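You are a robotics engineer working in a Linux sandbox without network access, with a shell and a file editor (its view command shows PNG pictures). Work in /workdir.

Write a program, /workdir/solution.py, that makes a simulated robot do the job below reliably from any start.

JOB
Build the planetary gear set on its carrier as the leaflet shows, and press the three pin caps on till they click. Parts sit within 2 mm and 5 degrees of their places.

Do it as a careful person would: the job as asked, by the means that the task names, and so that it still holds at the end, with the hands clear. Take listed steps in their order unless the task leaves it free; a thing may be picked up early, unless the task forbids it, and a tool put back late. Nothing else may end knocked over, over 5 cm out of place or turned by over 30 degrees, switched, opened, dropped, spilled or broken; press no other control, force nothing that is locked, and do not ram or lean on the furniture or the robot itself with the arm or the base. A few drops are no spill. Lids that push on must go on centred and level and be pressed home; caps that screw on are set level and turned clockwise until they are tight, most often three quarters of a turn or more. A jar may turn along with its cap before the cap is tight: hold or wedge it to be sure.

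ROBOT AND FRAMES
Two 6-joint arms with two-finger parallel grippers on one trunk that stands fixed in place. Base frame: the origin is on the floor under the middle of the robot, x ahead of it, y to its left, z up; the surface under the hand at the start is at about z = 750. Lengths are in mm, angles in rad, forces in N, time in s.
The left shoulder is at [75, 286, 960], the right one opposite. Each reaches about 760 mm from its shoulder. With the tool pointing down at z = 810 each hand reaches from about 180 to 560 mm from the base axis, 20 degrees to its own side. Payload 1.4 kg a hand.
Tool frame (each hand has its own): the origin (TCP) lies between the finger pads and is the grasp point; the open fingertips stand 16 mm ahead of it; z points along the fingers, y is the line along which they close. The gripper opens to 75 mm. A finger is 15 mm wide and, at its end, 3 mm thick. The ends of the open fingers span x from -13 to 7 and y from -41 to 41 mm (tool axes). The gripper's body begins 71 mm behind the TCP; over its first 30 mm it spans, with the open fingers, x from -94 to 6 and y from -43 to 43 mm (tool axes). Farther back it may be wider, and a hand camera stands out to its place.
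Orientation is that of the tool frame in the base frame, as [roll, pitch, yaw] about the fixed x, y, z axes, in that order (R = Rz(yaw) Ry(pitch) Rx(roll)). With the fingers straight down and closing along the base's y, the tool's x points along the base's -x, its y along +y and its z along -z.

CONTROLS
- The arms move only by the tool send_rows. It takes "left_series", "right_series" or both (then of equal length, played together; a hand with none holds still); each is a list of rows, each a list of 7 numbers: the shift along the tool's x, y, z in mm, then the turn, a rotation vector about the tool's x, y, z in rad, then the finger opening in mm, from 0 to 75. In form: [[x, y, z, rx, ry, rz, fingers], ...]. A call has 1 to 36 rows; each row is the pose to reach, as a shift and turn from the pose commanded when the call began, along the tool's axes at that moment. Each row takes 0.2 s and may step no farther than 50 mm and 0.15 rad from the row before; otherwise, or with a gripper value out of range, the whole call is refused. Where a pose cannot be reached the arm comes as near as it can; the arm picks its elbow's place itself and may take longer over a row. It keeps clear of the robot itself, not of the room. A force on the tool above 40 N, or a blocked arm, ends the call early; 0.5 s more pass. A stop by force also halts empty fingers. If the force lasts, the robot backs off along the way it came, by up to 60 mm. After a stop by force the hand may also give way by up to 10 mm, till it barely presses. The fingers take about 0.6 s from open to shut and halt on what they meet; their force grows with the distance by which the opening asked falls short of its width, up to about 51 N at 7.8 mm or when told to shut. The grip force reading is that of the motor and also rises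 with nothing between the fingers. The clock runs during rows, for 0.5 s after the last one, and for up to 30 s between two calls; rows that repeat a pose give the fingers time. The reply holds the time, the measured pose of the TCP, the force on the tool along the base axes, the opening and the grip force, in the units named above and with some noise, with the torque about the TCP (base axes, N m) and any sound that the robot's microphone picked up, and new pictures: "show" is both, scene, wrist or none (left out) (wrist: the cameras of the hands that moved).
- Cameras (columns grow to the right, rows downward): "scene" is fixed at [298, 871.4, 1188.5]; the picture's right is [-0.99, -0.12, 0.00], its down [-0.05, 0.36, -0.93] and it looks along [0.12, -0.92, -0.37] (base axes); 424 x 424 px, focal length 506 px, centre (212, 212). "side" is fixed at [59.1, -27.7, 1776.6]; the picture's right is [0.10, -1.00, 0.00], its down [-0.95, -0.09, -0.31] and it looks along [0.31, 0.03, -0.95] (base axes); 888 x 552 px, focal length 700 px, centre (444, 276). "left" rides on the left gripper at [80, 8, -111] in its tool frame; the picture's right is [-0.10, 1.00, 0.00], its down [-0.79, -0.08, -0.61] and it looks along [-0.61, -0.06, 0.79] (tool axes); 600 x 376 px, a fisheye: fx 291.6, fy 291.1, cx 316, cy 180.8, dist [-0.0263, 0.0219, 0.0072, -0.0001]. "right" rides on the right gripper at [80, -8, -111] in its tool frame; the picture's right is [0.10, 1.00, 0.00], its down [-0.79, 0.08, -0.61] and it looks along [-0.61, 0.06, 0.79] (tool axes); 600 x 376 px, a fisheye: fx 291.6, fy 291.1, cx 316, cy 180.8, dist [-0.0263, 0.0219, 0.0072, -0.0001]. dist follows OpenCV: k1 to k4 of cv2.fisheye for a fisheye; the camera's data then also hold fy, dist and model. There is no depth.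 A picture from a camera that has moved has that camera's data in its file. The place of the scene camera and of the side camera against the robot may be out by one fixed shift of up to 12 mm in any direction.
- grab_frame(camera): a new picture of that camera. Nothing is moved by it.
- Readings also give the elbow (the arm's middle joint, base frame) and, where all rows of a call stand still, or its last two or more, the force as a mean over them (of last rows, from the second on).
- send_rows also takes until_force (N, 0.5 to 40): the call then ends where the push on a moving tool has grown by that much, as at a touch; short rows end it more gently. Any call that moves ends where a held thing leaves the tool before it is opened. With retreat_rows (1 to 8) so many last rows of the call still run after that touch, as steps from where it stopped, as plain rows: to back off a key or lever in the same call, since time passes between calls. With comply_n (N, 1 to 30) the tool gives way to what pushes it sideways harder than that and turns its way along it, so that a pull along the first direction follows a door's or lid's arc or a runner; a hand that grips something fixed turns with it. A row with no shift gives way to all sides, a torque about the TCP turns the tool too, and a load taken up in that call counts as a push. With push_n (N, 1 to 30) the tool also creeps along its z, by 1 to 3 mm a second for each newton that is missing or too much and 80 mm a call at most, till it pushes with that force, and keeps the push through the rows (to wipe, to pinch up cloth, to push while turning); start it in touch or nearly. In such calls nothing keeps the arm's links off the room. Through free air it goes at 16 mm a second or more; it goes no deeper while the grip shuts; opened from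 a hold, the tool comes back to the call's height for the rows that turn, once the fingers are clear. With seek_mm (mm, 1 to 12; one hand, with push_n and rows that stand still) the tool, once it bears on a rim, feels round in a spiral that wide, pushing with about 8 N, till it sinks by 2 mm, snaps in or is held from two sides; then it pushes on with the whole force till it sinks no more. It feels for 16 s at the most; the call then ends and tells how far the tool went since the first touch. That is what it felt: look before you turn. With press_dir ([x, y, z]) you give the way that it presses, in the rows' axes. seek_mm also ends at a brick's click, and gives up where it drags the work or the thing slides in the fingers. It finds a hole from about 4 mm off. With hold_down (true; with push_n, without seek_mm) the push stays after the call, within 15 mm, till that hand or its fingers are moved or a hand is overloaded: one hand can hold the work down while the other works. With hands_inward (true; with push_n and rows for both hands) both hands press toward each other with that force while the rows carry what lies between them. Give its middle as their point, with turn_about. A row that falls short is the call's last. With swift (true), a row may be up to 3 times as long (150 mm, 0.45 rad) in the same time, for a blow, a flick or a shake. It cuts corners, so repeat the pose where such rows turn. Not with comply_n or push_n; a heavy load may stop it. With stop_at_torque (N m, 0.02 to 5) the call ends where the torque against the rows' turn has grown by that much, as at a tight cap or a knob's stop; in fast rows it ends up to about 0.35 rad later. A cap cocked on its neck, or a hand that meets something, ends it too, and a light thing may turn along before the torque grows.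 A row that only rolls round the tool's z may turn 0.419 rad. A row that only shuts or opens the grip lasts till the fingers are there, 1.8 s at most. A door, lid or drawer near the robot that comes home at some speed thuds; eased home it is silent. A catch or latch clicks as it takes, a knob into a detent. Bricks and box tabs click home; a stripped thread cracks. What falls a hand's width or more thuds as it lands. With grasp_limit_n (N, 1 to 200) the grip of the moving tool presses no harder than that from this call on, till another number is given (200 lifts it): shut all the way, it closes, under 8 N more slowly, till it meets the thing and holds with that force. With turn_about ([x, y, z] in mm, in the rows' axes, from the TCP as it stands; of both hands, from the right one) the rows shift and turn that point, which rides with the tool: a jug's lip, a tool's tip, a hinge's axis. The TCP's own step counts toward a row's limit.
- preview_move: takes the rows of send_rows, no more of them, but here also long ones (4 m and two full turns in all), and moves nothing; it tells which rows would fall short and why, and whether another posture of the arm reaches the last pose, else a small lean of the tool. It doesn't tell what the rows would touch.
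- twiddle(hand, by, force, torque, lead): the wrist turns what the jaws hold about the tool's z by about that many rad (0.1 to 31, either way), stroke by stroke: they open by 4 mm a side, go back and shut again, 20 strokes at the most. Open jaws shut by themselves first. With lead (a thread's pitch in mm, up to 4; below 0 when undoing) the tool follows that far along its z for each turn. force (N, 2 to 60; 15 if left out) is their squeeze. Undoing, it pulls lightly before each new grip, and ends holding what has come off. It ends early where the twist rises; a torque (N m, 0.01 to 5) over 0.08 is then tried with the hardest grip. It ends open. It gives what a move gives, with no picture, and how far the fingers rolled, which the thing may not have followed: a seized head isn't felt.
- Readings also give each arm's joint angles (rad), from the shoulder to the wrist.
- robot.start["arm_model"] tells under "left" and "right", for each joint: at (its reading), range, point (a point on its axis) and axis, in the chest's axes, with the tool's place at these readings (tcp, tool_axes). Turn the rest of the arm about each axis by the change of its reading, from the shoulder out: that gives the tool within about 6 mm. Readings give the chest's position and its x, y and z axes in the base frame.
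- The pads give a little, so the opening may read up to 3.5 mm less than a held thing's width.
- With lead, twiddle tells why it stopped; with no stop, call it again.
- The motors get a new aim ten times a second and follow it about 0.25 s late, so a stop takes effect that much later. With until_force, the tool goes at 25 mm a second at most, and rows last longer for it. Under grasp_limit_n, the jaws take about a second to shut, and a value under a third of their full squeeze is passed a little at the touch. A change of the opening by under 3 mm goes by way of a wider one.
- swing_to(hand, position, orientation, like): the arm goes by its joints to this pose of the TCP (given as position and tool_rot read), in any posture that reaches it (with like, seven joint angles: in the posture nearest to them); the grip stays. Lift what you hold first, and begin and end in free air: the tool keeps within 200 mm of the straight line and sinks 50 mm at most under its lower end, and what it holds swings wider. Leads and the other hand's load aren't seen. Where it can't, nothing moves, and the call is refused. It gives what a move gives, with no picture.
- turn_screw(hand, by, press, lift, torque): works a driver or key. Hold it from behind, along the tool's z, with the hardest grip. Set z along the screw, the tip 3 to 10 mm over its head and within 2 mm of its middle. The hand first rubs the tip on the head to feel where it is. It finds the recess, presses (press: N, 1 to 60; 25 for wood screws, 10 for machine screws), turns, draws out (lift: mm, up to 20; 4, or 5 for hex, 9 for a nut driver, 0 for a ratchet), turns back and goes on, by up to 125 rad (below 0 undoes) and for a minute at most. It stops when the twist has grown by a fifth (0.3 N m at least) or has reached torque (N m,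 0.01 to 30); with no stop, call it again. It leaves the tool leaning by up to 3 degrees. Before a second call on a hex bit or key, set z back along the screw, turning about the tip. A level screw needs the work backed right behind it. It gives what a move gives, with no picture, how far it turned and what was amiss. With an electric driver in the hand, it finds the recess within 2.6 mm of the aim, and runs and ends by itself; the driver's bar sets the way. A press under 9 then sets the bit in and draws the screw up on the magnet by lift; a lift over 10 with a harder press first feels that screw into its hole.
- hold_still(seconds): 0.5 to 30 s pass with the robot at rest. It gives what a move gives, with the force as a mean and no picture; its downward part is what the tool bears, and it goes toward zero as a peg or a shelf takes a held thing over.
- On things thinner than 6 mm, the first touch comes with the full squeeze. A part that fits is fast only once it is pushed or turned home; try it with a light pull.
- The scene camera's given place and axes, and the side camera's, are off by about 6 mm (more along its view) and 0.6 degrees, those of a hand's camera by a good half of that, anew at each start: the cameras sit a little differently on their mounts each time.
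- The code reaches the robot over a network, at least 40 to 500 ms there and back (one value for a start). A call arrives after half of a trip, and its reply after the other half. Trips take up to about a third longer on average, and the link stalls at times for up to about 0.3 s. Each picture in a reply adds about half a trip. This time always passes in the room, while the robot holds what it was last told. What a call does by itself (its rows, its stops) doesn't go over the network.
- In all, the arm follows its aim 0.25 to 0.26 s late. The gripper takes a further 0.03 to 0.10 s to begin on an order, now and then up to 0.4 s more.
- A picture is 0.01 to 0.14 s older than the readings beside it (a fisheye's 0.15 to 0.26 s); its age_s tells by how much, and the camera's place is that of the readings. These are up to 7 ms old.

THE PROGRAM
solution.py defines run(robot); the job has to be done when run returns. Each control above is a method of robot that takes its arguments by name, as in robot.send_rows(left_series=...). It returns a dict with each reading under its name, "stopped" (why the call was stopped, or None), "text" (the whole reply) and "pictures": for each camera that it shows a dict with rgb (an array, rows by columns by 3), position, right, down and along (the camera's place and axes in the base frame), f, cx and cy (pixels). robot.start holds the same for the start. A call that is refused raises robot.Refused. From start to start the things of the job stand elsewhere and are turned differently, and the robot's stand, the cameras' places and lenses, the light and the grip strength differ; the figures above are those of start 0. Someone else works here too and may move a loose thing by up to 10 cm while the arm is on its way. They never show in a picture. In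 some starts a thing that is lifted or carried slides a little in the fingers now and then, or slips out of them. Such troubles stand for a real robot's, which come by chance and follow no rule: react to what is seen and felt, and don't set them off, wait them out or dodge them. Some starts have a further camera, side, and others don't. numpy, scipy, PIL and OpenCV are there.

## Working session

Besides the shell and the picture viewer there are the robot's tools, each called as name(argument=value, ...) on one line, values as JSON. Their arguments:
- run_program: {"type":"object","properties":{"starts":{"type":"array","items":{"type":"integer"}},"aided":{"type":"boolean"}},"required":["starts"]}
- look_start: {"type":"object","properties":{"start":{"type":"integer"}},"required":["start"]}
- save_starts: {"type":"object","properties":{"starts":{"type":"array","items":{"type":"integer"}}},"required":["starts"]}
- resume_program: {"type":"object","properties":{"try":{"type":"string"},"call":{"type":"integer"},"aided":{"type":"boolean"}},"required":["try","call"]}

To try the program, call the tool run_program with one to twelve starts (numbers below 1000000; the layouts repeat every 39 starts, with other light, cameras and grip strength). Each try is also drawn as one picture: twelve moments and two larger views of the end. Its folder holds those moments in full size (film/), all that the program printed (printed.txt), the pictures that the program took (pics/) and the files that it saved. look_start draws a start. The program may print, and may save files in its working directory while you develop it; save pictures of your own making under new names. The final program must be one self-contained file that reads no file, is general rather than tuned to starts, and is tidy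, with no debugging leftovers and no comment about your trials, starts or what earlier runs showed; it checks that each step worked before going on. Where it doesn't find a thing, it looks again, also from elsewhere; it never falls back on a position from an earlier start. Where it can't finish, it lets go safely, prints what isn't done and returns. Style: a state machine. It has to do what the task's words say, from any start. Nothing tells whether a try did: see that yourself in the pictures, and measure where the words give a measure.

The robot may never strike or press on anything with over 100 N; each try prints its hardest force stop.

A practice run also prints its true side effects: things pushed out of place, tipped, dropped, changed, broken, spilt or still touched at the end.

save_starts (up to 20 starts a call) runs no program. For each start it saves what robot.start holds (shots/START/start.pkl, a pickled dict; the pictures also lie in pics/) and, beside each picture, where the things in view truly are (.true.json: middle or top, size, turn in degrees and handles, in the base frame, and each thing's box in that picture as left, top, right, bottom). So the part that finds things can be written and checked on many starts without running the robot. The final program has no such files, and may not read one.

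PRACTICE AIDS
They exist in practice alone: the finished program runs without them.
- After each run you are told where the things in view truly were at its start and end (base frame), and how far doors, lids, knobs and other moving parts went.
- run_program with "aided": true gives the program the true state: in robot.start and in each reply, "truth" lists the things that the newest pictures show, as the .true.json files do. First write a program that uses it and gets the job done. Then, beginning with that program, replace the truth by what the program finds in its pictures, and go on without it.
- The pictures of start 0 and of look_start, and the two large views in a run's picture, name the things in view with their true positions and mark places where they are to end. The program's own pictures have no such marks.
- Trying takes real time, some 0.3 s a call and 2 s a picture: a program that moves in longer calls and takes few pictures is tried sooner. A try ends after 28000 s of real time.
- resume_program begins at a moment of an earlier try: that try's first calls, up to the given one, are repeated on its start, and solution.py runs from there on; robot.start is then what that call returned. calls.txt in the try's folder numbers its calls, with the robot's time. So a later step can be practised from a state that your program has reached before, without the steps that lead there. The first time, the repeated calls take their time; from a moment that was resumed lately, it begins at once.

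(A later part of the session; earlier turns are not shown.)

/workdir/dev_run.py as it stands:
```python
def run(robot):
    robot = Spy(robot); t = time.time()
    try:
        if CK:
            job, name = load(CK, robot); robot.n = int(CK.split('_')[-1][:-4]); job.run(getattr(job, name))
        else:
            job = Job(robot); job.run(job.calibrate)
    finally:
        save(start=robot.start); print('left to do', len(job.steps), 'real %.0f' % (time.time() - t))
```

```bash
cd /workdir && ls && cat build.sh && wc -l src/* dev_run.py && cat src/10_base.py src/20_shapes.py
```

```text
ba.py
body.py
build.sh
cfg.py
core.py
dev.py
dev_run.py
e1.py
e2.py
e3.py
e4.py
explib.py
lib.py
mont.py
pics
runs
shots
show.py
solution.py
src
start0
v
#!/bin/bash
# build.sh [experiment.py]
cd /workdir; cat src/[0-9]*.py > core.py
if [ -n "$1" ]; then cat core.py src/debug.py "$@" > solution.py; else cp core.py solution.py; fi
python3 -c "import ast;ast.parse(open('/workdir/solution.py').read())"
  145 src/10_base.py
  155 src/20_shapes.py
  289 src/30_view.py
  152 src/40_world.py
  167 src/50_arm.py
  125 src/55_scout.py
  126 src/60_plan.py
  136 src/70_handle.py
  175 src/80_job.py
   49 src/debug.py
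    9 dev_run.py
 1528 total
"""Build the planetary gear set on its carrier and press the three pin caps home.

The hand cameras find the parts and, as a by-product, calibrate the arms. Every part
is picked, measured in the fingers, lined up with the carrier in the same picture,
lowered by touch and checked. Lengths are in mm, angles in rad, forces in N.
"""
from dataclasses import dataclass, field, replace
from itertools import islice, product

import cv2
import numpy as np
from scipy.spatial.transform import Rotation

HANDS = ("left", "right")
TABLE = 750.0
UP = np.array([0.0, 0.0, 1.0])
DEG = np.pi / 180
FULL_OPEN = 75.0
SAFE_HEIGHT = 872.0                         # of the empty tool while it travels
FINGERTIP = np.array([7.0, 0.0, 16.0])      # the fingers' leading corner, tool frame


# ---------------------------------------------------------------- rigid motions

def frame(axes=np.eye(3), at=(0, 0, 0)):
    pose = np.eye(4)
    pose[:3, :3], pose[:3, 3] = axes, at
    return pose


def spin(vector):
    return cv2.Rodrigues(np.asarray(vector, float))[0]


def upright(at, yaw=0.0):
    return frame(spin(yaw * UP), at)


def inverse(pose):
    return frame(pose[:3, :3].T, -pose[:3, :3].T @ pose[:3, 3])


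def carry(pose, points):
    return np.asarray(points, float) @ pose[:3, :3].T + pose[:3, 3]


def nudged(pose, change):
    """The pose shifted by change[:3] and turned on the spot by change[3:], in outer axes."""
    return frame(spin(change[3:]) @ pose[:3, :3], pose[:3, 3] + change[:3])


def raised(pose, height):
    return frame(pose[:3, :3], pose[:3, 3] + height * UP)


def change_to(goal, pose):
    """The change that nudges pose onto goal."""
    turn = Rotation.from_matrix(goal[:3, :3] @ pose[:3, :3].T).as_rotvec()
    return np.r_[goal[:3, 3] - pose[:3, 3], turn]


def lever(offsets):
    """How points at these offsets from a pose's origin move with a change of the pose."""
    offsets = np.atleast_2d(offsets)
    turning = np.cross(np.eye(3), offsets[:, None]).transpose(0, 2, 1)
    return np.concatenate([np.broadcast_to(np.eye(3), turning.shape), turning], 2)


def tool_axes(heading, lean):
    """Fingers down and closing level, their tips leaning towards the heading."""
    return spin(heading * UP) @ spin([0, -lean, 0]) @ np.diag([-1.0, 1, -1])


def yaw_of(pose):
    return np.arctan2(pose[1, 0] - pose[0, 1], pose[0, 0] + pose[1, 1])


def tilt_of(pose):
    return np.arccos(np.clip(pose[2, 2], -1, 1))


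def wrapped(angle, period=2 * np.pi):
    return (angle + period / 2) % period - period / 2


def polar(radius, angle, z=0.0):
    return np.stack(np.broadcast_arrays(radius * np.cos(angle), radius * np.sin(angle), z), -1)


def length(vectors):
    return np.linalg.norm(vectors, axis=-1)


def unit(vectors):
    return vectors / (length(vectors)[..., None] + 1e-12)


class Chain:
    """An arm's kinematics as its motors read them."""
    JOINTS = [0, 1, 3, 4, 5, 6]

    def __init__(self, start, hand):
        model = start["arm_model"][hand]
        chest = np.round(start["chest position"], -1)
        self.axes = unit(np.array(model["axis"], float)[self.JOINTS])
        self.points = np.array(model["point"])[self.JOINTS] + chest
        self.home = np.array(model["at"])[self.JOINTS]
        self.limits = np.array(model["range"])[self.JOINTS]
        axes = Rotation.from_matrix(np.array(model["tool_axes"]).T).as_matrix()
        self.tool = frame(axes, model["tcp"] + chest)
        self.base = self.points[0]

    def forward(self, angles):
        """The tool's pose and the matrix of its changes with the joint angles."""
        pose, axes, points = np.eye(4), [], []
        for axis, point, turn in zip(self.axes, self.points, angles - self.home):
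            axes.append(pose[:3, :3] @ axis)
            points.append(carry(pose, point))
            turned = spin(axis * turn)
            pose = pose @ frame(turned, point - turned @ point)
        pose = pose @ self.tool
        return pose, np.vstack([np.cross(axes, pose[:3, 3] - points).T, np.transpose(axes)])

    def solve(self, goal, guess=None):
        """Joint angles for a tool pose, or None if there are none."""
        if guess is None:
            out = carry(goal, [-44, 0, -240]) - self.base
            bearing, heading = np.arctan2(out[1], out[0]), np.arctan2(goal[1, 1], goal[0, 1]) - np.pi / 2
            guess = [bearing, 0.5, 1.6, 0.8, np.pi / 2, wrapped(bearing - heading)]
        angles = np.array(guess, float)
        for _ in range(20):
            pose, slopes = self.forward(angles)
            step = np.linalg.solve(slopes, change_to(goal, pose))
            angles += step / max(1.0, np.abs(step).max() / 0.4)
            if np.abs(step).max() < 1e-4:
                return angles
            if angles[2] < 0:
                break
        return None

    def slack(self, angles):
        """How far the joints are from their limits and the elbow from straight."""
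        if angles is None:
            return -1.0
        return min((angles - self.limits[:, 0]).min(), (self.limits[:, 1] - angles).min(), angles[2] - 0.4)


# ---------------------------------------------------------------- the parts

@dataclass(frozen=True)
class Edge:
    """A visible edge of a round feature, in the frame of its part (origin mid-underside).

    With a top it is the outline of a wall from z to top, otherwise a rim at z, of which
    only the near (half = 1) or the far half (-1) may show. The picture gets darker (-1)
    or brighter (1) going outwards over it, or either (0).
    """
    radius: float
    z: float
    outwards: int = 0
    half: int = 0
    top: float = None
    at: tuple = (0.0, 0.0)

    def moved(self, offset):
        return Edge(self.radius, self.z + offset[2], self.outwards, self.half,
                    self.top and self.top + offset[2], tuple(self.at + np.asarray(offset[:2])))

    def trace(self, eye):
        """Points along the edge as seen from eye, with its outward normals and tangents."""
        towards = np.arctan2(eye[1] - self.at[1], eye[0] - self.at[0])
        if self.top is None:
            count = int(np.clip(4 * self.radius, 20, 160))
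            angles = (np.arange(count) + 0.5) * 2 * np.pi / count
            angles = towards + angles[self.half * np.cos(angles) >= 0.15 * abs(self.half)]
            heights, tangents = self.z, polar(1, angles + np.pi / 2)
        else:
            count = int((self.top - self.z) / 2) + 1
            aside = np.arccos(min(1.0, self.radius / length(eye[:2] - self.at)))
            angles = np.repeat([towards - aside, towards + aside], count)
            heights, tangents = np.tile(np.linspace(self.z, self.top, count), 2), np.tile(UP, (2 * count, 1))
        return polar(self.radius, angles, heights) + [*self.at, 0], polar(1, angles), tangents


@dataclass(frozen=True)
class Solid:
    """An upright cylinder or tube that hides what lies behind it and is in the fingers' way."""
    radius: float
    z: float
    top: float
    inner: float = -np.inf
    at: tuple = (0.0, 0.0)

    def moved(self, offset):
        return Solid(self.radius, self.z + offset[2], self.top + offset[2], self.inner,
                     tuple(self.at + np.asarray(offset[:2])))

    def hides(self, points, eye):
        """Which points it hides from eye; those on its own surface get no margin."""
        sight, centre = eye - points, self.at - points[:, :2]
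        margin = np.where(length(centre) > self.radius + 1.5, 1.0, -1.0)
        enter, leave = ((z - points[:, 2]) / sight[:, 2] for z in (self.z - margin, self.top + margin))
        enter = np.maximum(enter, 0)
        closest = np.clip((centre * sight[:, :2]).sum(1) / (sight[:, :2] ** 2).sum(1), enter, leave)
        near, *ends = (length(centre - along[:, None] * sight[:, :2]) for along in (closest, enter, leave))
        return (points[:, 2] < self.top - 0.6) & (near < self.radius + margin) & (np.maximum(*ends) > self.inner)

    def clearance(self, points):
        distance = length(points[:, :2] - self.at)
        return np.maximum(np.maximum(distance - self.radius, self.inner - distance), points[:, 2] - self.top).min()


@dataclass(frozen=True)
class Hold:
    """How a part is gripped."""
    width: float
    tips: float             # height of the fingertips over the part's underside
    aside: float = 0.0      # distance of the grip from the part's axis


@dataclass(frozen=True)
class Kind:
    name: str
    count: int
    radius: float
    height: float
    edges: tuple
    solids: tuple = ()
    hold: Hold = None
    folds: int = 0          # teeth or arms


def at_pins(*features, reach=1.0):
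    return tuple(f.moved(pin * reach) for pin in PINS for f in features)


PINS = polar(33.0, np.arange(3) * 2 * np.pi / 3)
DISC_HEIGHT = 30.0          # of the carrier's face, the origin of its frame, over the table
PIN_TOP, POST_TOP = 35.0, 26.0

CARRIER = Kind("carrier", 1, 58, PIN_TOP,
               (Edge(58.1, 0, -1), Edge(10.9, 1.7), Edge(6, 4, top=23), Edge(6, 24.6, half=1), Edge(4.6, POST_TOP))
               + at_pins(Edge(4.9, 2, top=20), Edge(4.9, 0, 1, 1), Edge(4, 24.5, top=32), Edge(4, 33.8, half=1),
                         Edge(2.8, PIN_TOP)),
               (Solid(58, -30, -1), Solid(6, 0, POST_TOP))
               + at_pins(Solid(4.9, 0, 22), Solid(4, 22, PIN_TOP)))
WASHER = Kind("washer", 3, 12, 2,
              (Edge(11.8, 2, 0, -1), Edge(11.8, 0.3, 0, 1), Edge(5.5, 2, 0, 1), Edge(5.5, 0.3, 0, -1)),
              (Solid(12, 0, 0.8),), Hold(24, 0))
BEARING = Kind("bearing", 3, 8, 20,
               (Edge(8, 20, -1), Edge(5.1, 19.6, 1), Edge(7.9, 0, 0, 1), Edge(7.9, 2, top=17)),
               (Solid(8, 0, 20),), Hold(16, 7))
SUN = Kind("sun", 1, 20, 46,
           (Edge(11, 46), Edge(6.2, 46, 1), Edge(11, 22, top=44), Edge(11, 20, 0, 1)),
           (Solid(19.5, 0, 20), Solid(11, 20, 46)), Hold(22, 28), folds=18)
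PLANET = Kind("planet", 3, 16.5, 20, (Edge(8.2, 19.6, 1),), (Solid(16.5, 0, 20),), Hold(32.5, 7), folds=15)
RING = Kind("ring", 1, 57, 19, (Edge(56.9, 19, -1), Edge(57, 0, 0, 1)), (Solid(57, 0, 19, 46),), Hold(10, 5, 52), folds=48)
SPIDER = Kind("spider", 1, 43, 16,
              (Edge(16, 16, -1), Edge(11.3, 16, 1)) + at_pins(Edge(4.1, 4, 1)),
              (Solid(16, 0, 16),) + at_pins(Solid(10, 0, 4)) + at_pins(Solid(10, 0, 4), reach=0.65), Hold(32, 6), folds=3)
CAP = Kind("cap", 3, 8, 11, (Edge(8, 11, 0, -1), Edge(8, 0, 0, 1), Edge(8, 1.5, top=9.5)), (Solid(8, 0, 11),), Hold(16, 3))
KINDS = (CARRIER, RING, SPIDER, SUN, PLANET, WASHER, BEARING, CAP)


@dataclass(frozen=True)
class Step:
    """One part's place on the carrier, and the height at which it first meets something there."""
    kind: Kind
    seat: tuple
    entry: float


def on_pins(kind, z, entry):
    return tuple(Step(kind, tuple(pin + z * UP), entry) for pin in PINS)


LEAFLET = (*on_pins(WASHER, 0, PIN_TOP), *on_pins(BEARING, 2, PIN_TOP), Step(SUN, (0, 0, 2), POST_TOP),
           *on_pins(PLANET, 2, PIN_TOP), Step(RING, (0, 0, 0), 22), Step(SPIDER, (0, 0, 22.5), 48),
           *on_pins(CAP, 26.5, PIN_TOP))

# One finger's corners and the stretches of its outline; y counts outwards from its pad.
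FINGER = np.array([[7, 0, 16], [7, 3, 16], [-7, 0, 16], [-7, 3, 16], [6, 7.5, -7], [-23, 7.5, -7], [-23, 0, -7],
                   [6, 26, -48], [-50, 26, -45], [6, 27, -66], [6, 0, -66], [-50, 0, -45], [-55, 0, -66]], float)
FINGER_OUTLINE = (([7, 2.9, 14.5], [6.3, 6.55, -4], 14), ([5.9, 9.35, -11], [5.5, 18.6, -35], 6),
                  ([-6.8, 0, 14.5], [-28.5, 0, -14], 14), ([7, 0.4, 16], [7, 2.3, 16], 4))


def finger_points(points, opening, side):
    return (np.asarray(points) + [0, opening / 2, 0]) * [1, side, 1]


def hand_points(opening):
    """Points on the fingers, the gripper's body and its camera, in the tool frame."""
    finger = []
    for z in (16, 11, 6, 1, -4, -9, -15, -22, -30, -39, -48, -58):
        back, thick = np.interp(z, [-66, -45, -14, 16], [-55, -50, -28, -7]), np.interp(z, [-48, -35, -4, 16], [26, 19, 6.5, 3])
        finger += [(x, y, z) for x in np.linspace(back, 7, int((7 - back) / 6) + 1) for y in (0, thick)]
    body = [(x, y, -70) for x in np.linspace(-94, 6, 6) for y in np.linspace(-50, 50, 6)]
    camera = [(x, y, z) for x in (40, 68, 94) for y in (-22, 0, 22) for z in (-99, -126)]
    return np.vstack([finger_points(finger, opening, -1), finger_points(finger, opening, 1), body, camera])
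```

```bash
cd /workdir && cat src/30_view.py src/40_world.py
```

```text
# ---------------------------------------------------------------- pictures

def sample(image, pixels):
    flat = np.asarray(pixels, np.float32).reshape(-1, 2)
    padded = np.pad(flat, ((0, -len(flat) % 512 + 512), (0, 0))).reshape(-1, 512, 2)
    values = cv2.remap(image, padded, None, cv2.INTER_LINEAR)
    return values.reshape(-1, *image.shape[2:])[:len(flat)].reshape(np.shape(pixels)[:-1] + image.shape[2:])


class View:
    """A hand camera's picture, with the best estimate of where the tool was."""

    def __init__(self, picture, tool, mount, opening):
        self.lens, self.tool, self.mount, self.opening = picture, tool, mount, opening
        self.rgb = picture["rgb"].astype(np.float32)
        self.clear = self._clear_pixels()

    @property
    def camera(self):
        return self.tool @ self.mount

    @property
    def eye(self):
        return self.camera[:3, 3]

    def project(self, points):
        local, lens = carry(inverse(self.camera), points), self.lens
        off_axis = length(local[..., :2]) + 1e-9
        angle = np.arctan2(off_axis, local[..., 2])
        bent = angle * np.polyval([*lens["dist"][::-1], 1], angle ** 2)
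        return local[..., :2] * (bent / off_axis)[..., None] * [lens["f"], lens["fy"]] + [lens["cx"], lens["cy"]]

    def _clear_pixels(self):
        """1 where the picture shows the room rather than the gripper or the lens's rim."""
        clear = np.zeros(self.rgb.shape[:2], np.uint8)
        cv2.circle(clear, (int(self.lens["cx"]), int(self.lens["cy"])), 292, 1, -1)
        clear[:2], clear[:, :2], clear[:, -2:], clear[262:] = 0, 0, 0, 0
        for side in (-1, 1):
            corners = self.project(carry(self.tool, finger_points(FINGER, self.opening, side)))
            for piece in (corners[:7], corners[4:]):
                cv2.fillConvexPoly(clear, cv2.convexHull(np.round(piece).astype(np.int32)), 0)
        return cv2.erode(clear, np.ones((5, 5), np.uint8)).astype(np.float32)

    def shows(self, points):
        return sample(self.clear, self.project(points)) > 0.99

    def cues(self):
        """Per pixel: how unlike the green mat, how bright (log) and how orange it is."""
        smooth = cv2.GaussianBlur(self.rgb, (0, 0), 0.9)
        red, green, blue = np.moveaxis(smooth, 2, 0)
        mat = (self.clear > 0) & (green > 1.08 * np.maximum(red, blue) + 1)
        if mat.sum() > 500:
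            smooth = smooth * np.float32([40, 58, 45] / np.median(smooth[mat], 0))
        red, green, blue = np.moveaxis(smooth, 2, 0)
        light = smooth.mean(2) + 8
        foreign = np.clip(1.15 - (green - np.maximum(red, blue)) / light / 0.2, 0, 1)
        orange = np.clip((np.minimum(red, 1.5 * green) - blue) / (light + 12) / 0.45, 0, 1) * (red > 0.95 * green)
        return np.dstack([foreign, np.log(light / 56), orange, np.ones_like(light)]) * self.clear[..., None]

    def contrast(self, pixels, normals, outwards, offsets):
        """The strength of the edge across each normal, at these offsets along it (half a pixel apart)."""
        offsets = np.r_[offsets[0] - 1, offsets[0] - 0.5, offsets, offsets[-1] + 0.5, offsets[-1] + 1]
        line = pixels[:, None] + offsets[:, None] * normals[:, None]
        along = normals[:, None, ::-1] * [1, -1]
        profile = sum(sample(self.rgb, line + k * along) for k in (-0.8, 0, 0.8)) / 3
        slope = profile[:, 4:] + profile[:, 3:-1] - profile[:, 1:-3] - profile[:, :-4]
        strength = length(slope) * (slope.sum(2) * outwards[:, None] >= 0)
        return strength / (profile.mean((1, 2))[:, None] + 40)


@dataclass
class Fit:
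    pose: np.ndarray
    support: float          # share of the edge points in view that lie on an edge of the picture
    seen: float             # share of the edge points that are in view

    def good(self, support=0.5, seen=0.3):
        return self.support >= support and self.seen >= seen


def trace_edges(view, edges, solids, pose, blockers=()):
    """The points of the edges that the view should show, in the part's frame."""
    eye = carry(inverse(pose), view.eye)
    traced = [edge.trace(eye) for edge in edges]
    points, normals, tangents = (np.vstack(column) for column in zip(*traced))
    outwards = np.concatenate([np.full(len(t[0]), edge.outwards) for edge, t in zip(edges, traced)])
    shown = view.shows(carry(pose, points))
    for owner, bodies in ((pose, solids), *blockers):
        relative = inverse(owner) @ pose
        for solid in bodies:
            shown &= ~solid.hides(carry(relative, points), carry(relative, eye))
    return points[shown], normals[shown], tangents[shown], outwards[shown], shown.mean()


def edge_pixels(view, pose, points, normals, tangents):
    pixels = view.project(carry(pose, points))
    across = unit(view.project(carry(pose, points + 0.1 * tangents)) - pixels)[:, ::-1] * [1, -1]
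    out = view.project(carry(pose, points + 0.1 * normals)) - pixels
    return pixels, across * np.where((across * out).sum(1) < 0, -1, 1)[:, None]


def pixel_slopes(view, pose, points, across):
    """How far the points move across their edges with a change of the pose."""
    world = carry(pose, points)
    moves = view.project(world[:, None] + 0.01 * np.eye(3)) - view.project(world)[:, None]
    return np.einsum("nip,np,nij->nj", moves * 100, across, lever(world - pose[:3, 3]))


def align(view, trace, pose, spread, reach):
    """Fit traced edges to the picture, starting from a pose that is right to within spread.

    A search of all shifts of up to reach pixels comes first, then robust least squares.
    """
    change, stiffness = np.zeros(6), np.diag(1 / np.square(spread))
    for width in (reach, 2.5, 2, 1.5, 1.5):
        current = nudged(pose, change)
        points, normals, tangents, outwards, seen = trace(current)
        if len(points) < 6:
            return Fit(pose, 0.0, seen)
        pixels, across = edge_pixels(view, current, points, normals, tangents)
        offsets = np.arange(-2 * np.ceil(width) - 1, 2 * np.ceil(width) + 2) / 2
        strength = view.contrast(pixels, across, outwards, offsets)
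        index = np.arange(len(points))
        if width == reach and not change.any():
            shifts = np.stack(np.meshgrid(offsets[1::2], offsets[1::2]), -1).reshape(-1, 2)
            shifts = shifts[length(shifts) <= reach]
            votes = np.sqrt(strength)[index, np.round(2 * (shifts @ across.T - offsets[0])).astype(int)].mean(1)
            miss = across @ shifts[np.argmax(votes * (1 - 0.1 * (length(shifts) / reach) ** 2))]
            weight = np.ones(len(points))
        else:
            peak = 1 + np.argmax((strength * np.exp(-0.5 * (offsets / width) ** 2))[:, 1:-1], 1)
            before, best, after = (strength[index, peak + k] for k in (-1, 0, 1))
            miss = offsets[peak] + np.clip((after - before) / (4 * (2 * best - before - after) + 1e-6), -0.5, 0.5)
            found = (best >= np.maximum(before, after)) & (best > 0.2)
            weight = found * np.minimum(1, best / 0.6) / (1 + (3 * miss / width) ** 2)
        slopes = pixel_slopes(view, current, points, across)
        weighted = slopes.T * weight * min(4, 120 / len(points))
        change = change + np.linalg.solve(weighted @ slopes + stiffness, weighted @ miss - stiffness @ change)
    return Fit(nudged(pose, change), float(np.mean(found & (np.abs(miss) < 0.8))), seen)


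def fit_shape(view, shape, pose, spread, reach, blockers=()):
    return align(view, lambda at: trace_edges(view, shape.edges, shape.solids, at, blockers), pose, spread, reach)


def fit_fingers(view):
    """Where the fingers really are, as a pose of the tool."""
    lines = [np.linspace(*finger_points([a, b], view.opening, side), count)
             for side in (-1, 1) for a, b, count in FINGER_OUTLINE]
    tangents = np.vstack([np.gradient(line, axis=0) for line in lines])
    traced = np.vstack(lines), tangents, unit(tangents), np.zeros(len(tangents)), 1.0
    return align(view, lambda at: traced, view.tool, spread_of(4, 4, 0.05 * DEG, 0.05 * DEG), 12)


def spread_of(shift, height, tilt, yaw):
    return np.array([shift, shift, height, tilt, tilt, yaw])


def phase_of(view, pose, folds, radii, z, blockers=()):
    """The turn at which a pattern of bright teeth or arms peaks, and how marked it is."""
    angles = np.arange(12 * max(folds, 10)) * 2 * np.pi / (12 * max(folds, 10))
    local = polar(np.array(radii)[:, None], angles, z)
    points = carry(pose, local)
    shown = view.shows(points).all(0)
    for owner, bodies in blockers:
        for solid in bodies:
            shown &= ~solid.hides(carry(inverse(owner), points[len(radii) // 2]), carry(inverse(owner), view.eye))
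    if shown.mean() < 0.15:
        return 0.0, 0.0
    light = np.log(sample(view.rgb, view.project(points)).mean((0, 2)) + 10)
    window = np.hanning(2 * len(angles) // folds + 1)
    smooth = [np.convolve(np.tile(v, 3), window, "same")[len(angles):-len(angles)] for v in (light * shown, shown * 1.0)]
    ripple = (light - smooth[0] / (smooth[1] + 1e-9))[shown]
    wave = np.mean(ripple * np.exp(1j * folds * angles[shown]))
    return np.angle(wave) / folds, abs(wave) * np.sqrt(2) / (ripple.std() + 0.02)


class TopView:
    """A view's cues as maps of level planes, one cell to a square millimetre."""
    FOREIGN, LIGHT, ORANGE = range(3)

    def __init__(self, view, middle, half_width):
        self.view, self.cues, self.planes = view, view.cues(), {}
        steps = np.arange(-half_width, half_width + 1.0)
        self.cells = np.stack(np.meshgrid(middle[0] + steps, middle[1] + steps, indexing="ij"), -1)
        self.steep = length(self.cells - view.eye[:2]) < 1.5 * (view.eye[2] - TABLE)

    def would_show(self, part):
        rim = carry(part.pose, polar(part.kind.radius + 8, np.arange(8) * np.pi / 4, [[0], [part.kind.height]]))
        return bool(self.view.shows(rim).all() and length(part.place - self.view.eye[:2]) < 1.1 * (self.view.eye[2] - TABLE))

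    def plane(self, height):
        if height not in self.planes:
            points = np.dstack([self.cells, np.full(self.steep.shape, TABLE + height)])
            self.planes[height] = cv2.remap(self.cues, self.view.project(points).astype(np.float32), None, cv2.INTER_LINEAR)
        return self.planes[height]

    def mean(self, cue, height, inner, outer, share=0.75):
        """A cue's mean over a ring round each cell; NaN where too little of the ring is in view."""
        steps = np.arange(-np.ceil(outer), np.ceil(outer) + 1)
        distance = np.hypot(steps[:, None], steps)
        ring = np.float32((distance >= inner) & (distance <= outer))
        total, shown = cv2.split(cv2.filter2D(self.plane(height)[..., [cue, 3]].copy(), -1, ring / ring.sum(),
                                              borderType=cv2.BORDER_CONSTANT))
        return np.where(shown > share, total / np.maximum(shown, share), np.nan)

    def likeness(self, kind):
        """Per cell, the tests that a part of this kind standing there passes with values above 0."""
        def body(*ring):
            return (self.mean(self.FOREIGN, *ring) - 0.65) / 0.3

        def mat(*ring):
            return (0.55 - self.mean(self.FOREIGN, *ring, share=0.4)) / 0.4

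        def light(*ring):
            return self.mean(self.LIGHT, *ring)

        def orange(*ring):
            return self.mean(self.ORANGE, *ring)

        if kind is CARRIER:
            return body(30, 45, 55), mat(0, 84, 92), light(30, 45, 55) - light(30, 61, 65) - 0.2, orange(8, 62, 72) * 20 - 0.5
        if kind is RING:
            return body(19, 50, 56), mat(10, 5, 30), mat(10, 68, 74), light(19, 51, 56) - light(19, 38, 45)
        if kind is SPIDER:
            arms = self.mean(self.FOREIGN, 4, 24, 38)
            return body(16, 12, 15), light(16, 12, 15) - light(16, 0, 9) - 0.3, mat(2, 47, 53), 1 - abs(arms - 0.42) / 0.22
        if kind is SUN:
            return body(20, 0, 17), body(3, 0, 17), body(46, 0, 10), mat(10, 28, 33), (0.15 - light(20, 0, 17)) / 0.5
        if kind is PLANET:
            return body(20, 9, 13), body(3, 9, 13), mat(10, 24, 28), light(20, 9, 12.5) - light(20, 0, 6) - 0.3
        if kind is WASHER:
            band = orange(2, 6.5, 10.5)
            return (band - orange(2, 0, 3.5) - 0.2) / 0.6, (band - orange(2, 14, 17) - 0.35) / 0.5
        if kind is BEARING:
            return body(20, 4, 7), body(8, 0, 6), mat(10, 14, 18), light(20, 5.5, 7.5) - light(20, 0, 3.5) - 0.25
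        hole = np.maximum(*(light(z, 5.5, 7.5) - light(z, 0, 3.5) for z in (11, 17)))
        return body(10, 0, 6), body(2, 0, 6), mat(5, 12, 15), (0.3 - hole) / 0.2, (1.1 - light(11, 0, 6)) / 0.5

    def candidates(self, kind):
        tests = np.minimum(np.nan_to_num(self.likeness(kind), nan=-1), 1.5)
        score = np.where((tests.min(0) > 0) & self.steep, tests.min(0) + tests.mean(0), 0)
        for _ in range(kind.count + 3):
            cell = np.unravel_index(score.argmax(), score.shape)
            if score[cell] <= 0:
                return
            yield self.cells[cell]
            score[length(self.cells - self.cells[cell]) < kind.radius + 6] = 0


def rest_height(kind):
    return TABLE + DISC_HEIGHT * (kind is CARRIER)


def locate(view, kind, pose, reach):
    """Fit a part that stands upright near the given pose, finding the turn of arms or pins as well."""
    scale = length(pose[:3, 3] - view.eye) / 150
    spread = spread_of(8, 1.5 * scale, (2 if kind is CARRIER else 0.7) * DEG, 4 * DEG)
    if kind not in (CARRIER, SPIDER):
        return fit_shape(view, kind, pose, spread, reach)
    round_part = Kind("", 0, 0, 0, kind.edges[:1 if kind is CARRIER else 2])
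    pose = fit_shape(view, round_part, pose, spread, reach).pose
    turns = [pose @ upright([0, 0, 0], yaw) for yaw in np.arange(-60, 60, 1.5) * DEG]
    return fit_shape(view, kind, max(turns, key=lambda turned: edge_strength(view, kind, turned)), spread, 2)


def edge_strength(view, shape, pose):
    points, normals, tangents, outwards, _ = trace_edges(view, shape.edges, shape.solids, pose)
    if not len(points):
        return 0.0
    pixels, across = edge_pixels(view, pose, points, normals, tangents)
    return np.sqrt(view.contrast(pixels, across, outwards, np.array([-0.5, 0, 0.5])).max(1)).mean()


def detect(top, kinds=KINDS):
    """The upright parts that a top view shows, as (kind, fit) pairs."""
    found = []
    for kind in kinds:
        for place in top.candidates(kind):
            if any(length(place - fit.pose[:2, 3]) < min(other.radius, 58) - 5 * (other is SPIDER) and other is not RING
                   for other, fit in found):
                continue
            pose = upright([*place, rest_height(kind)])
            fit = locate(top.view, kind, pose, np.ceil(1 + 1500 / length(pose[:3, 3] - top.view.eye)))
            if fit.good(0.45, 0.5):
                found.append((kind, fit))
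    return found


# ---------------------------------------------------------------- map and calibration

@dataclass(eq=False)
class Part:
    kind: Kind
    pose: np.ndarray
    belief: float = 0.0     # rises with each sighting, falls when its place is seen empty
    present: bool = True
    trusted: bool = False   # whether the calibration may rest on it
    handed: bool = False    # whether it has been set down on its way
    shape: Kind = None      # its kind's, together with what has been built onto it

    def __post_init__(self):
        self.shape = self.kind

    def build_on(self, step):
        self.shape = replace(self.shape, edges=self.shape.edges + tuple(e.moved(step.seat) for e in step.kind.edges),
                             solids=self.shape.solids + tuple(s.moved(step.seat) for s in step.kind.solids))

    @property
    def place(self):
        return self.pose[:2, 3]


@dataclass(eq=False)
class Shot:
    """One picture's lines of sight to points of parts."""
    hand: str
    reading: np.ndarray
    effects: np.ndarray     # of the arm's errors on the tool's pose
    drift: np.ndarray = field(default_factory=lambda: np.zeros(6))
    sights: list = field(default_factory=list)


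class Mat:
    """Where the table has been seen bare. Anything else is taken to be the higher the wider it is."""
    CELL = 2.0
    CORNER = np.array([120.0, -560.0])

    def __init__(self):
        steps = np.meshgrid(np.arange(340), np.arange(560), indexing="ij")
        self.cells = np.dstack([self.CORNER + self.CELL * np.stack(steps, -1), np.full(steps[0].shape, TABLE)])
        self.bare = np.zeros(steps[0].shape, bool)
        self.room = self.depth = np.zeros(self.bare.shape, np.float32)

    def note(self, view, cues):
        foreign, _, _, clear = cv2.split(cv2.remap(cues, view.project(self.cells).astype(np.float32), None, cv2.INTER_LINEAR))
        near = length(self.cells - view.eye) < min(380.0, 2 * (view.eye[2] - TABLE))
        self.bare |= near & (cv2.blur(foreign + 1 - clear, (3, 3)) < 0.42)

    def refresh(self, parts):
        """Work out the distances to and into what is neither bare mat nor one of these parts."""
        known = self.bare.astype(np.uint8)
        for part in parts:
            row, column = np.round((part.place - self.CORNER) / self.CELL).astype(int)
            cv2.circle(known, (int(column), int(row)), int((part.kind.radius + 5) / self.CELL), 1, -1)
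        known = cv2.morphologyEx(known, cv2.MORPH_CLOSE, np.ones((3, 3), np.uint8))
        self.room, self.depth = (self.CELL * cv2.distanceTransform(mask, cv2.DIST_L2, 3) for mask in (known, 1 - known))

    def at(self, layer, points):
        return sample(layer, (points[..., 1::-1] - self.CORNER[::-1]) / self.CELL)

    def clearance(self, points):
        above = points[:, 2] - TABLE - 12 - 1.4 * np.minimum(self.at(self.depth, points), 60)
        return np.maximum(self.at(self.room, points) + 3 - self.at(self.depth, points), above).min()


class World:
    """The parts' places and the arms' errors, adjusted together to agree with all pictures.

    An arm's errors are offsets of its joints, its base and its tool. What these leave
    unexplained in a picture (play, sag) is that picture's drift.
    """
    ERROR_SPREAD = np.r_[np.array([1.5, 1.5, 1.5, 2, 2, 3]) * DEG,
                         spread_of(2, 2, 0.3 * DEG, 0.1 * DEG), spread_of(1.5, 1.5, 0.4 * DEG, 0.4 * DEG)]
    DRIFT_SPREAD = spread_of(1.4, 1.3, 0.35 * DEG, 0.2 * DEG)
    SIGHT_SPREAD = 0.0016

    def __init__(self):
        self.errors = {hand: np.zeros(len(self.ERROR_SPREAD)) for hand in HANDS}
        self.mounts, self.parts, self.shots, self.mat = {}, [], [], Mat()

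    def standing(self):
        return [part for part in self.parts if part.present]

    def of_kind(self, kind):
        return sorted((p for p in self.parts if p.kind is kind and p.present), key=lambda p: -p.belief)

    def tool_pose(self, shot):
        return nudged(shot.reading, shot.effects @ self.errors[shot.hand] + shot.drift)

    def add_sight(self, shot, view, part, pose):
        """Note that the shot shows the part at this pose."""
        if part.kind is CARRIER:
            points = np.vstack([polar(58, np.arange(6) * np.pi / 3), PINS + PIN_TOP * UP])
        else:
            points = np.array([part.kind.height * UP])
        if part.kind.folds == 3 or part.kind is CARRIER:
            turn = yaw_of(part.pose) - yaw_of(pose)
            pose = pose @ upright([0, 0, 0], turn - wrapped(turn, 2 * np.pi / 3))
        rays = unit(carry(inverse(view.camera) @ pose, points))
        shot.sights += [(part, point, ray) for point, ray in zip(points, rays)]

    def adjust(self, rounds=2):
        """Least squares over all shots, with each shot's drift eliminated on the way."""
        parts = [part for part in self.parts if part.trusted]
        shots = [shot for shot in self.shots if any(part.trusted for part, _, _ in shot.sights)]
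        size = len(self.ERROR_SPREAD)
        spread = np.concatenate([self.ERROR_SPREAD] * 2 + [[100, 100, 6 if p.kind is WASHER else 0.01, 1] for p in parts])
        for _ in range(rounds):
            normal = np.diag(spread ** -2.0)
            offsets = [[0, 0, part.pose[2, 3] - rest_height(part.kind), 0] for part in parts]
            pull = -normal @ np.concatenate([self.errors[hand] for hand in HANDS] + offsets)
            drifts = []
            for shot in shots:
                miss, by_drift, by_rest = self._misses(shot, parts, len(spread))
                inner = np.linalg.inv(by_drift.T @ by_drift + np.diag(self.DRIFT_SPREAD ** -2.0))
                link, own = by_drift.T @ by_rest, -by_drift.T @ miss - shot.drift / self.DRIFT_SPREAD ** 2
                normal += by_rest.T @ by_rest - link.T @ inner @ link
                pull += -by_rest.T @ miss - link.T @ inner @ own
                drifts.append((inner @ own, inner @ link))
            step = np.linalg.solve(normal, pull)
            for shot, (own, link) in zip(shots, drifts):
                shot.drift = shot.drift + own - link @ step
            for index, hand in enumerate(HANDS):
                self.errors[hand] = self.errors[hand] + step[index * size:(index + 1) * size]
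            for part, (x, y, z, yaw) in zip(parts, step[2 * size:].reshape(-1, 4)):
                part.pose = nudged(part.pose, np.array([x, y, z, 0, 0, yaw]))

    def _misses(self, shot, parts, unknowns):
        """By how much the shot's lines of sight miss their points, and the slopes of that."""
        tool, size = self.tool_pose(shot), len(self.ERROR_SPREAD)
        camera = tool @ self.mounts[shot.hand]
        owners, points, rays = zip(*(sight for sight in shot.sights if sight[0].trusted))
        origins = np.array([part.pose[:3, 3] for part in owners])
        points = np.array([carry(part.pose, point) for part, point in zip(owners, points)])
        rays, offsets = np.array(rays) @ camera[:3, :3].T, points - camera[:3, 3]
        across = (np.eye(3) - rays[:, :, None] * rays[:, None]) / (length(offsets) * self.SIGHT_SPREAD)[:, None, None]
        miss = np.einsum("nij,nj->ni", across, offsets)
        if shot.drift.any():
            trust = 1 / np.sqrt(1 + (length(miss) / 3) ** 2)
            across, miss = across * trust[:, None, None], miss * trust[:, None]
        by_drift = -(across @ lever(points - tool[:3, 3])).reshape(-1, 6)
        by_rest = np.zeros((len(by_drift), unknowns))
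        first = HANDS.index(shot.hand) * size
        by_rest[:, first:first + size] = by_drift @ shot.effects
        for row, (part, slopes) in enumerate(zip(owners, across @ lever(points - origins))):
            first = 2 * size + 4 * parts.index(part)
            by_rest[3 * row:3 * row + 3, first:first + 4] = slopes[:, [0, 1, 2, 5]]
        return miss.ravel(), by_drift, by_rest
```

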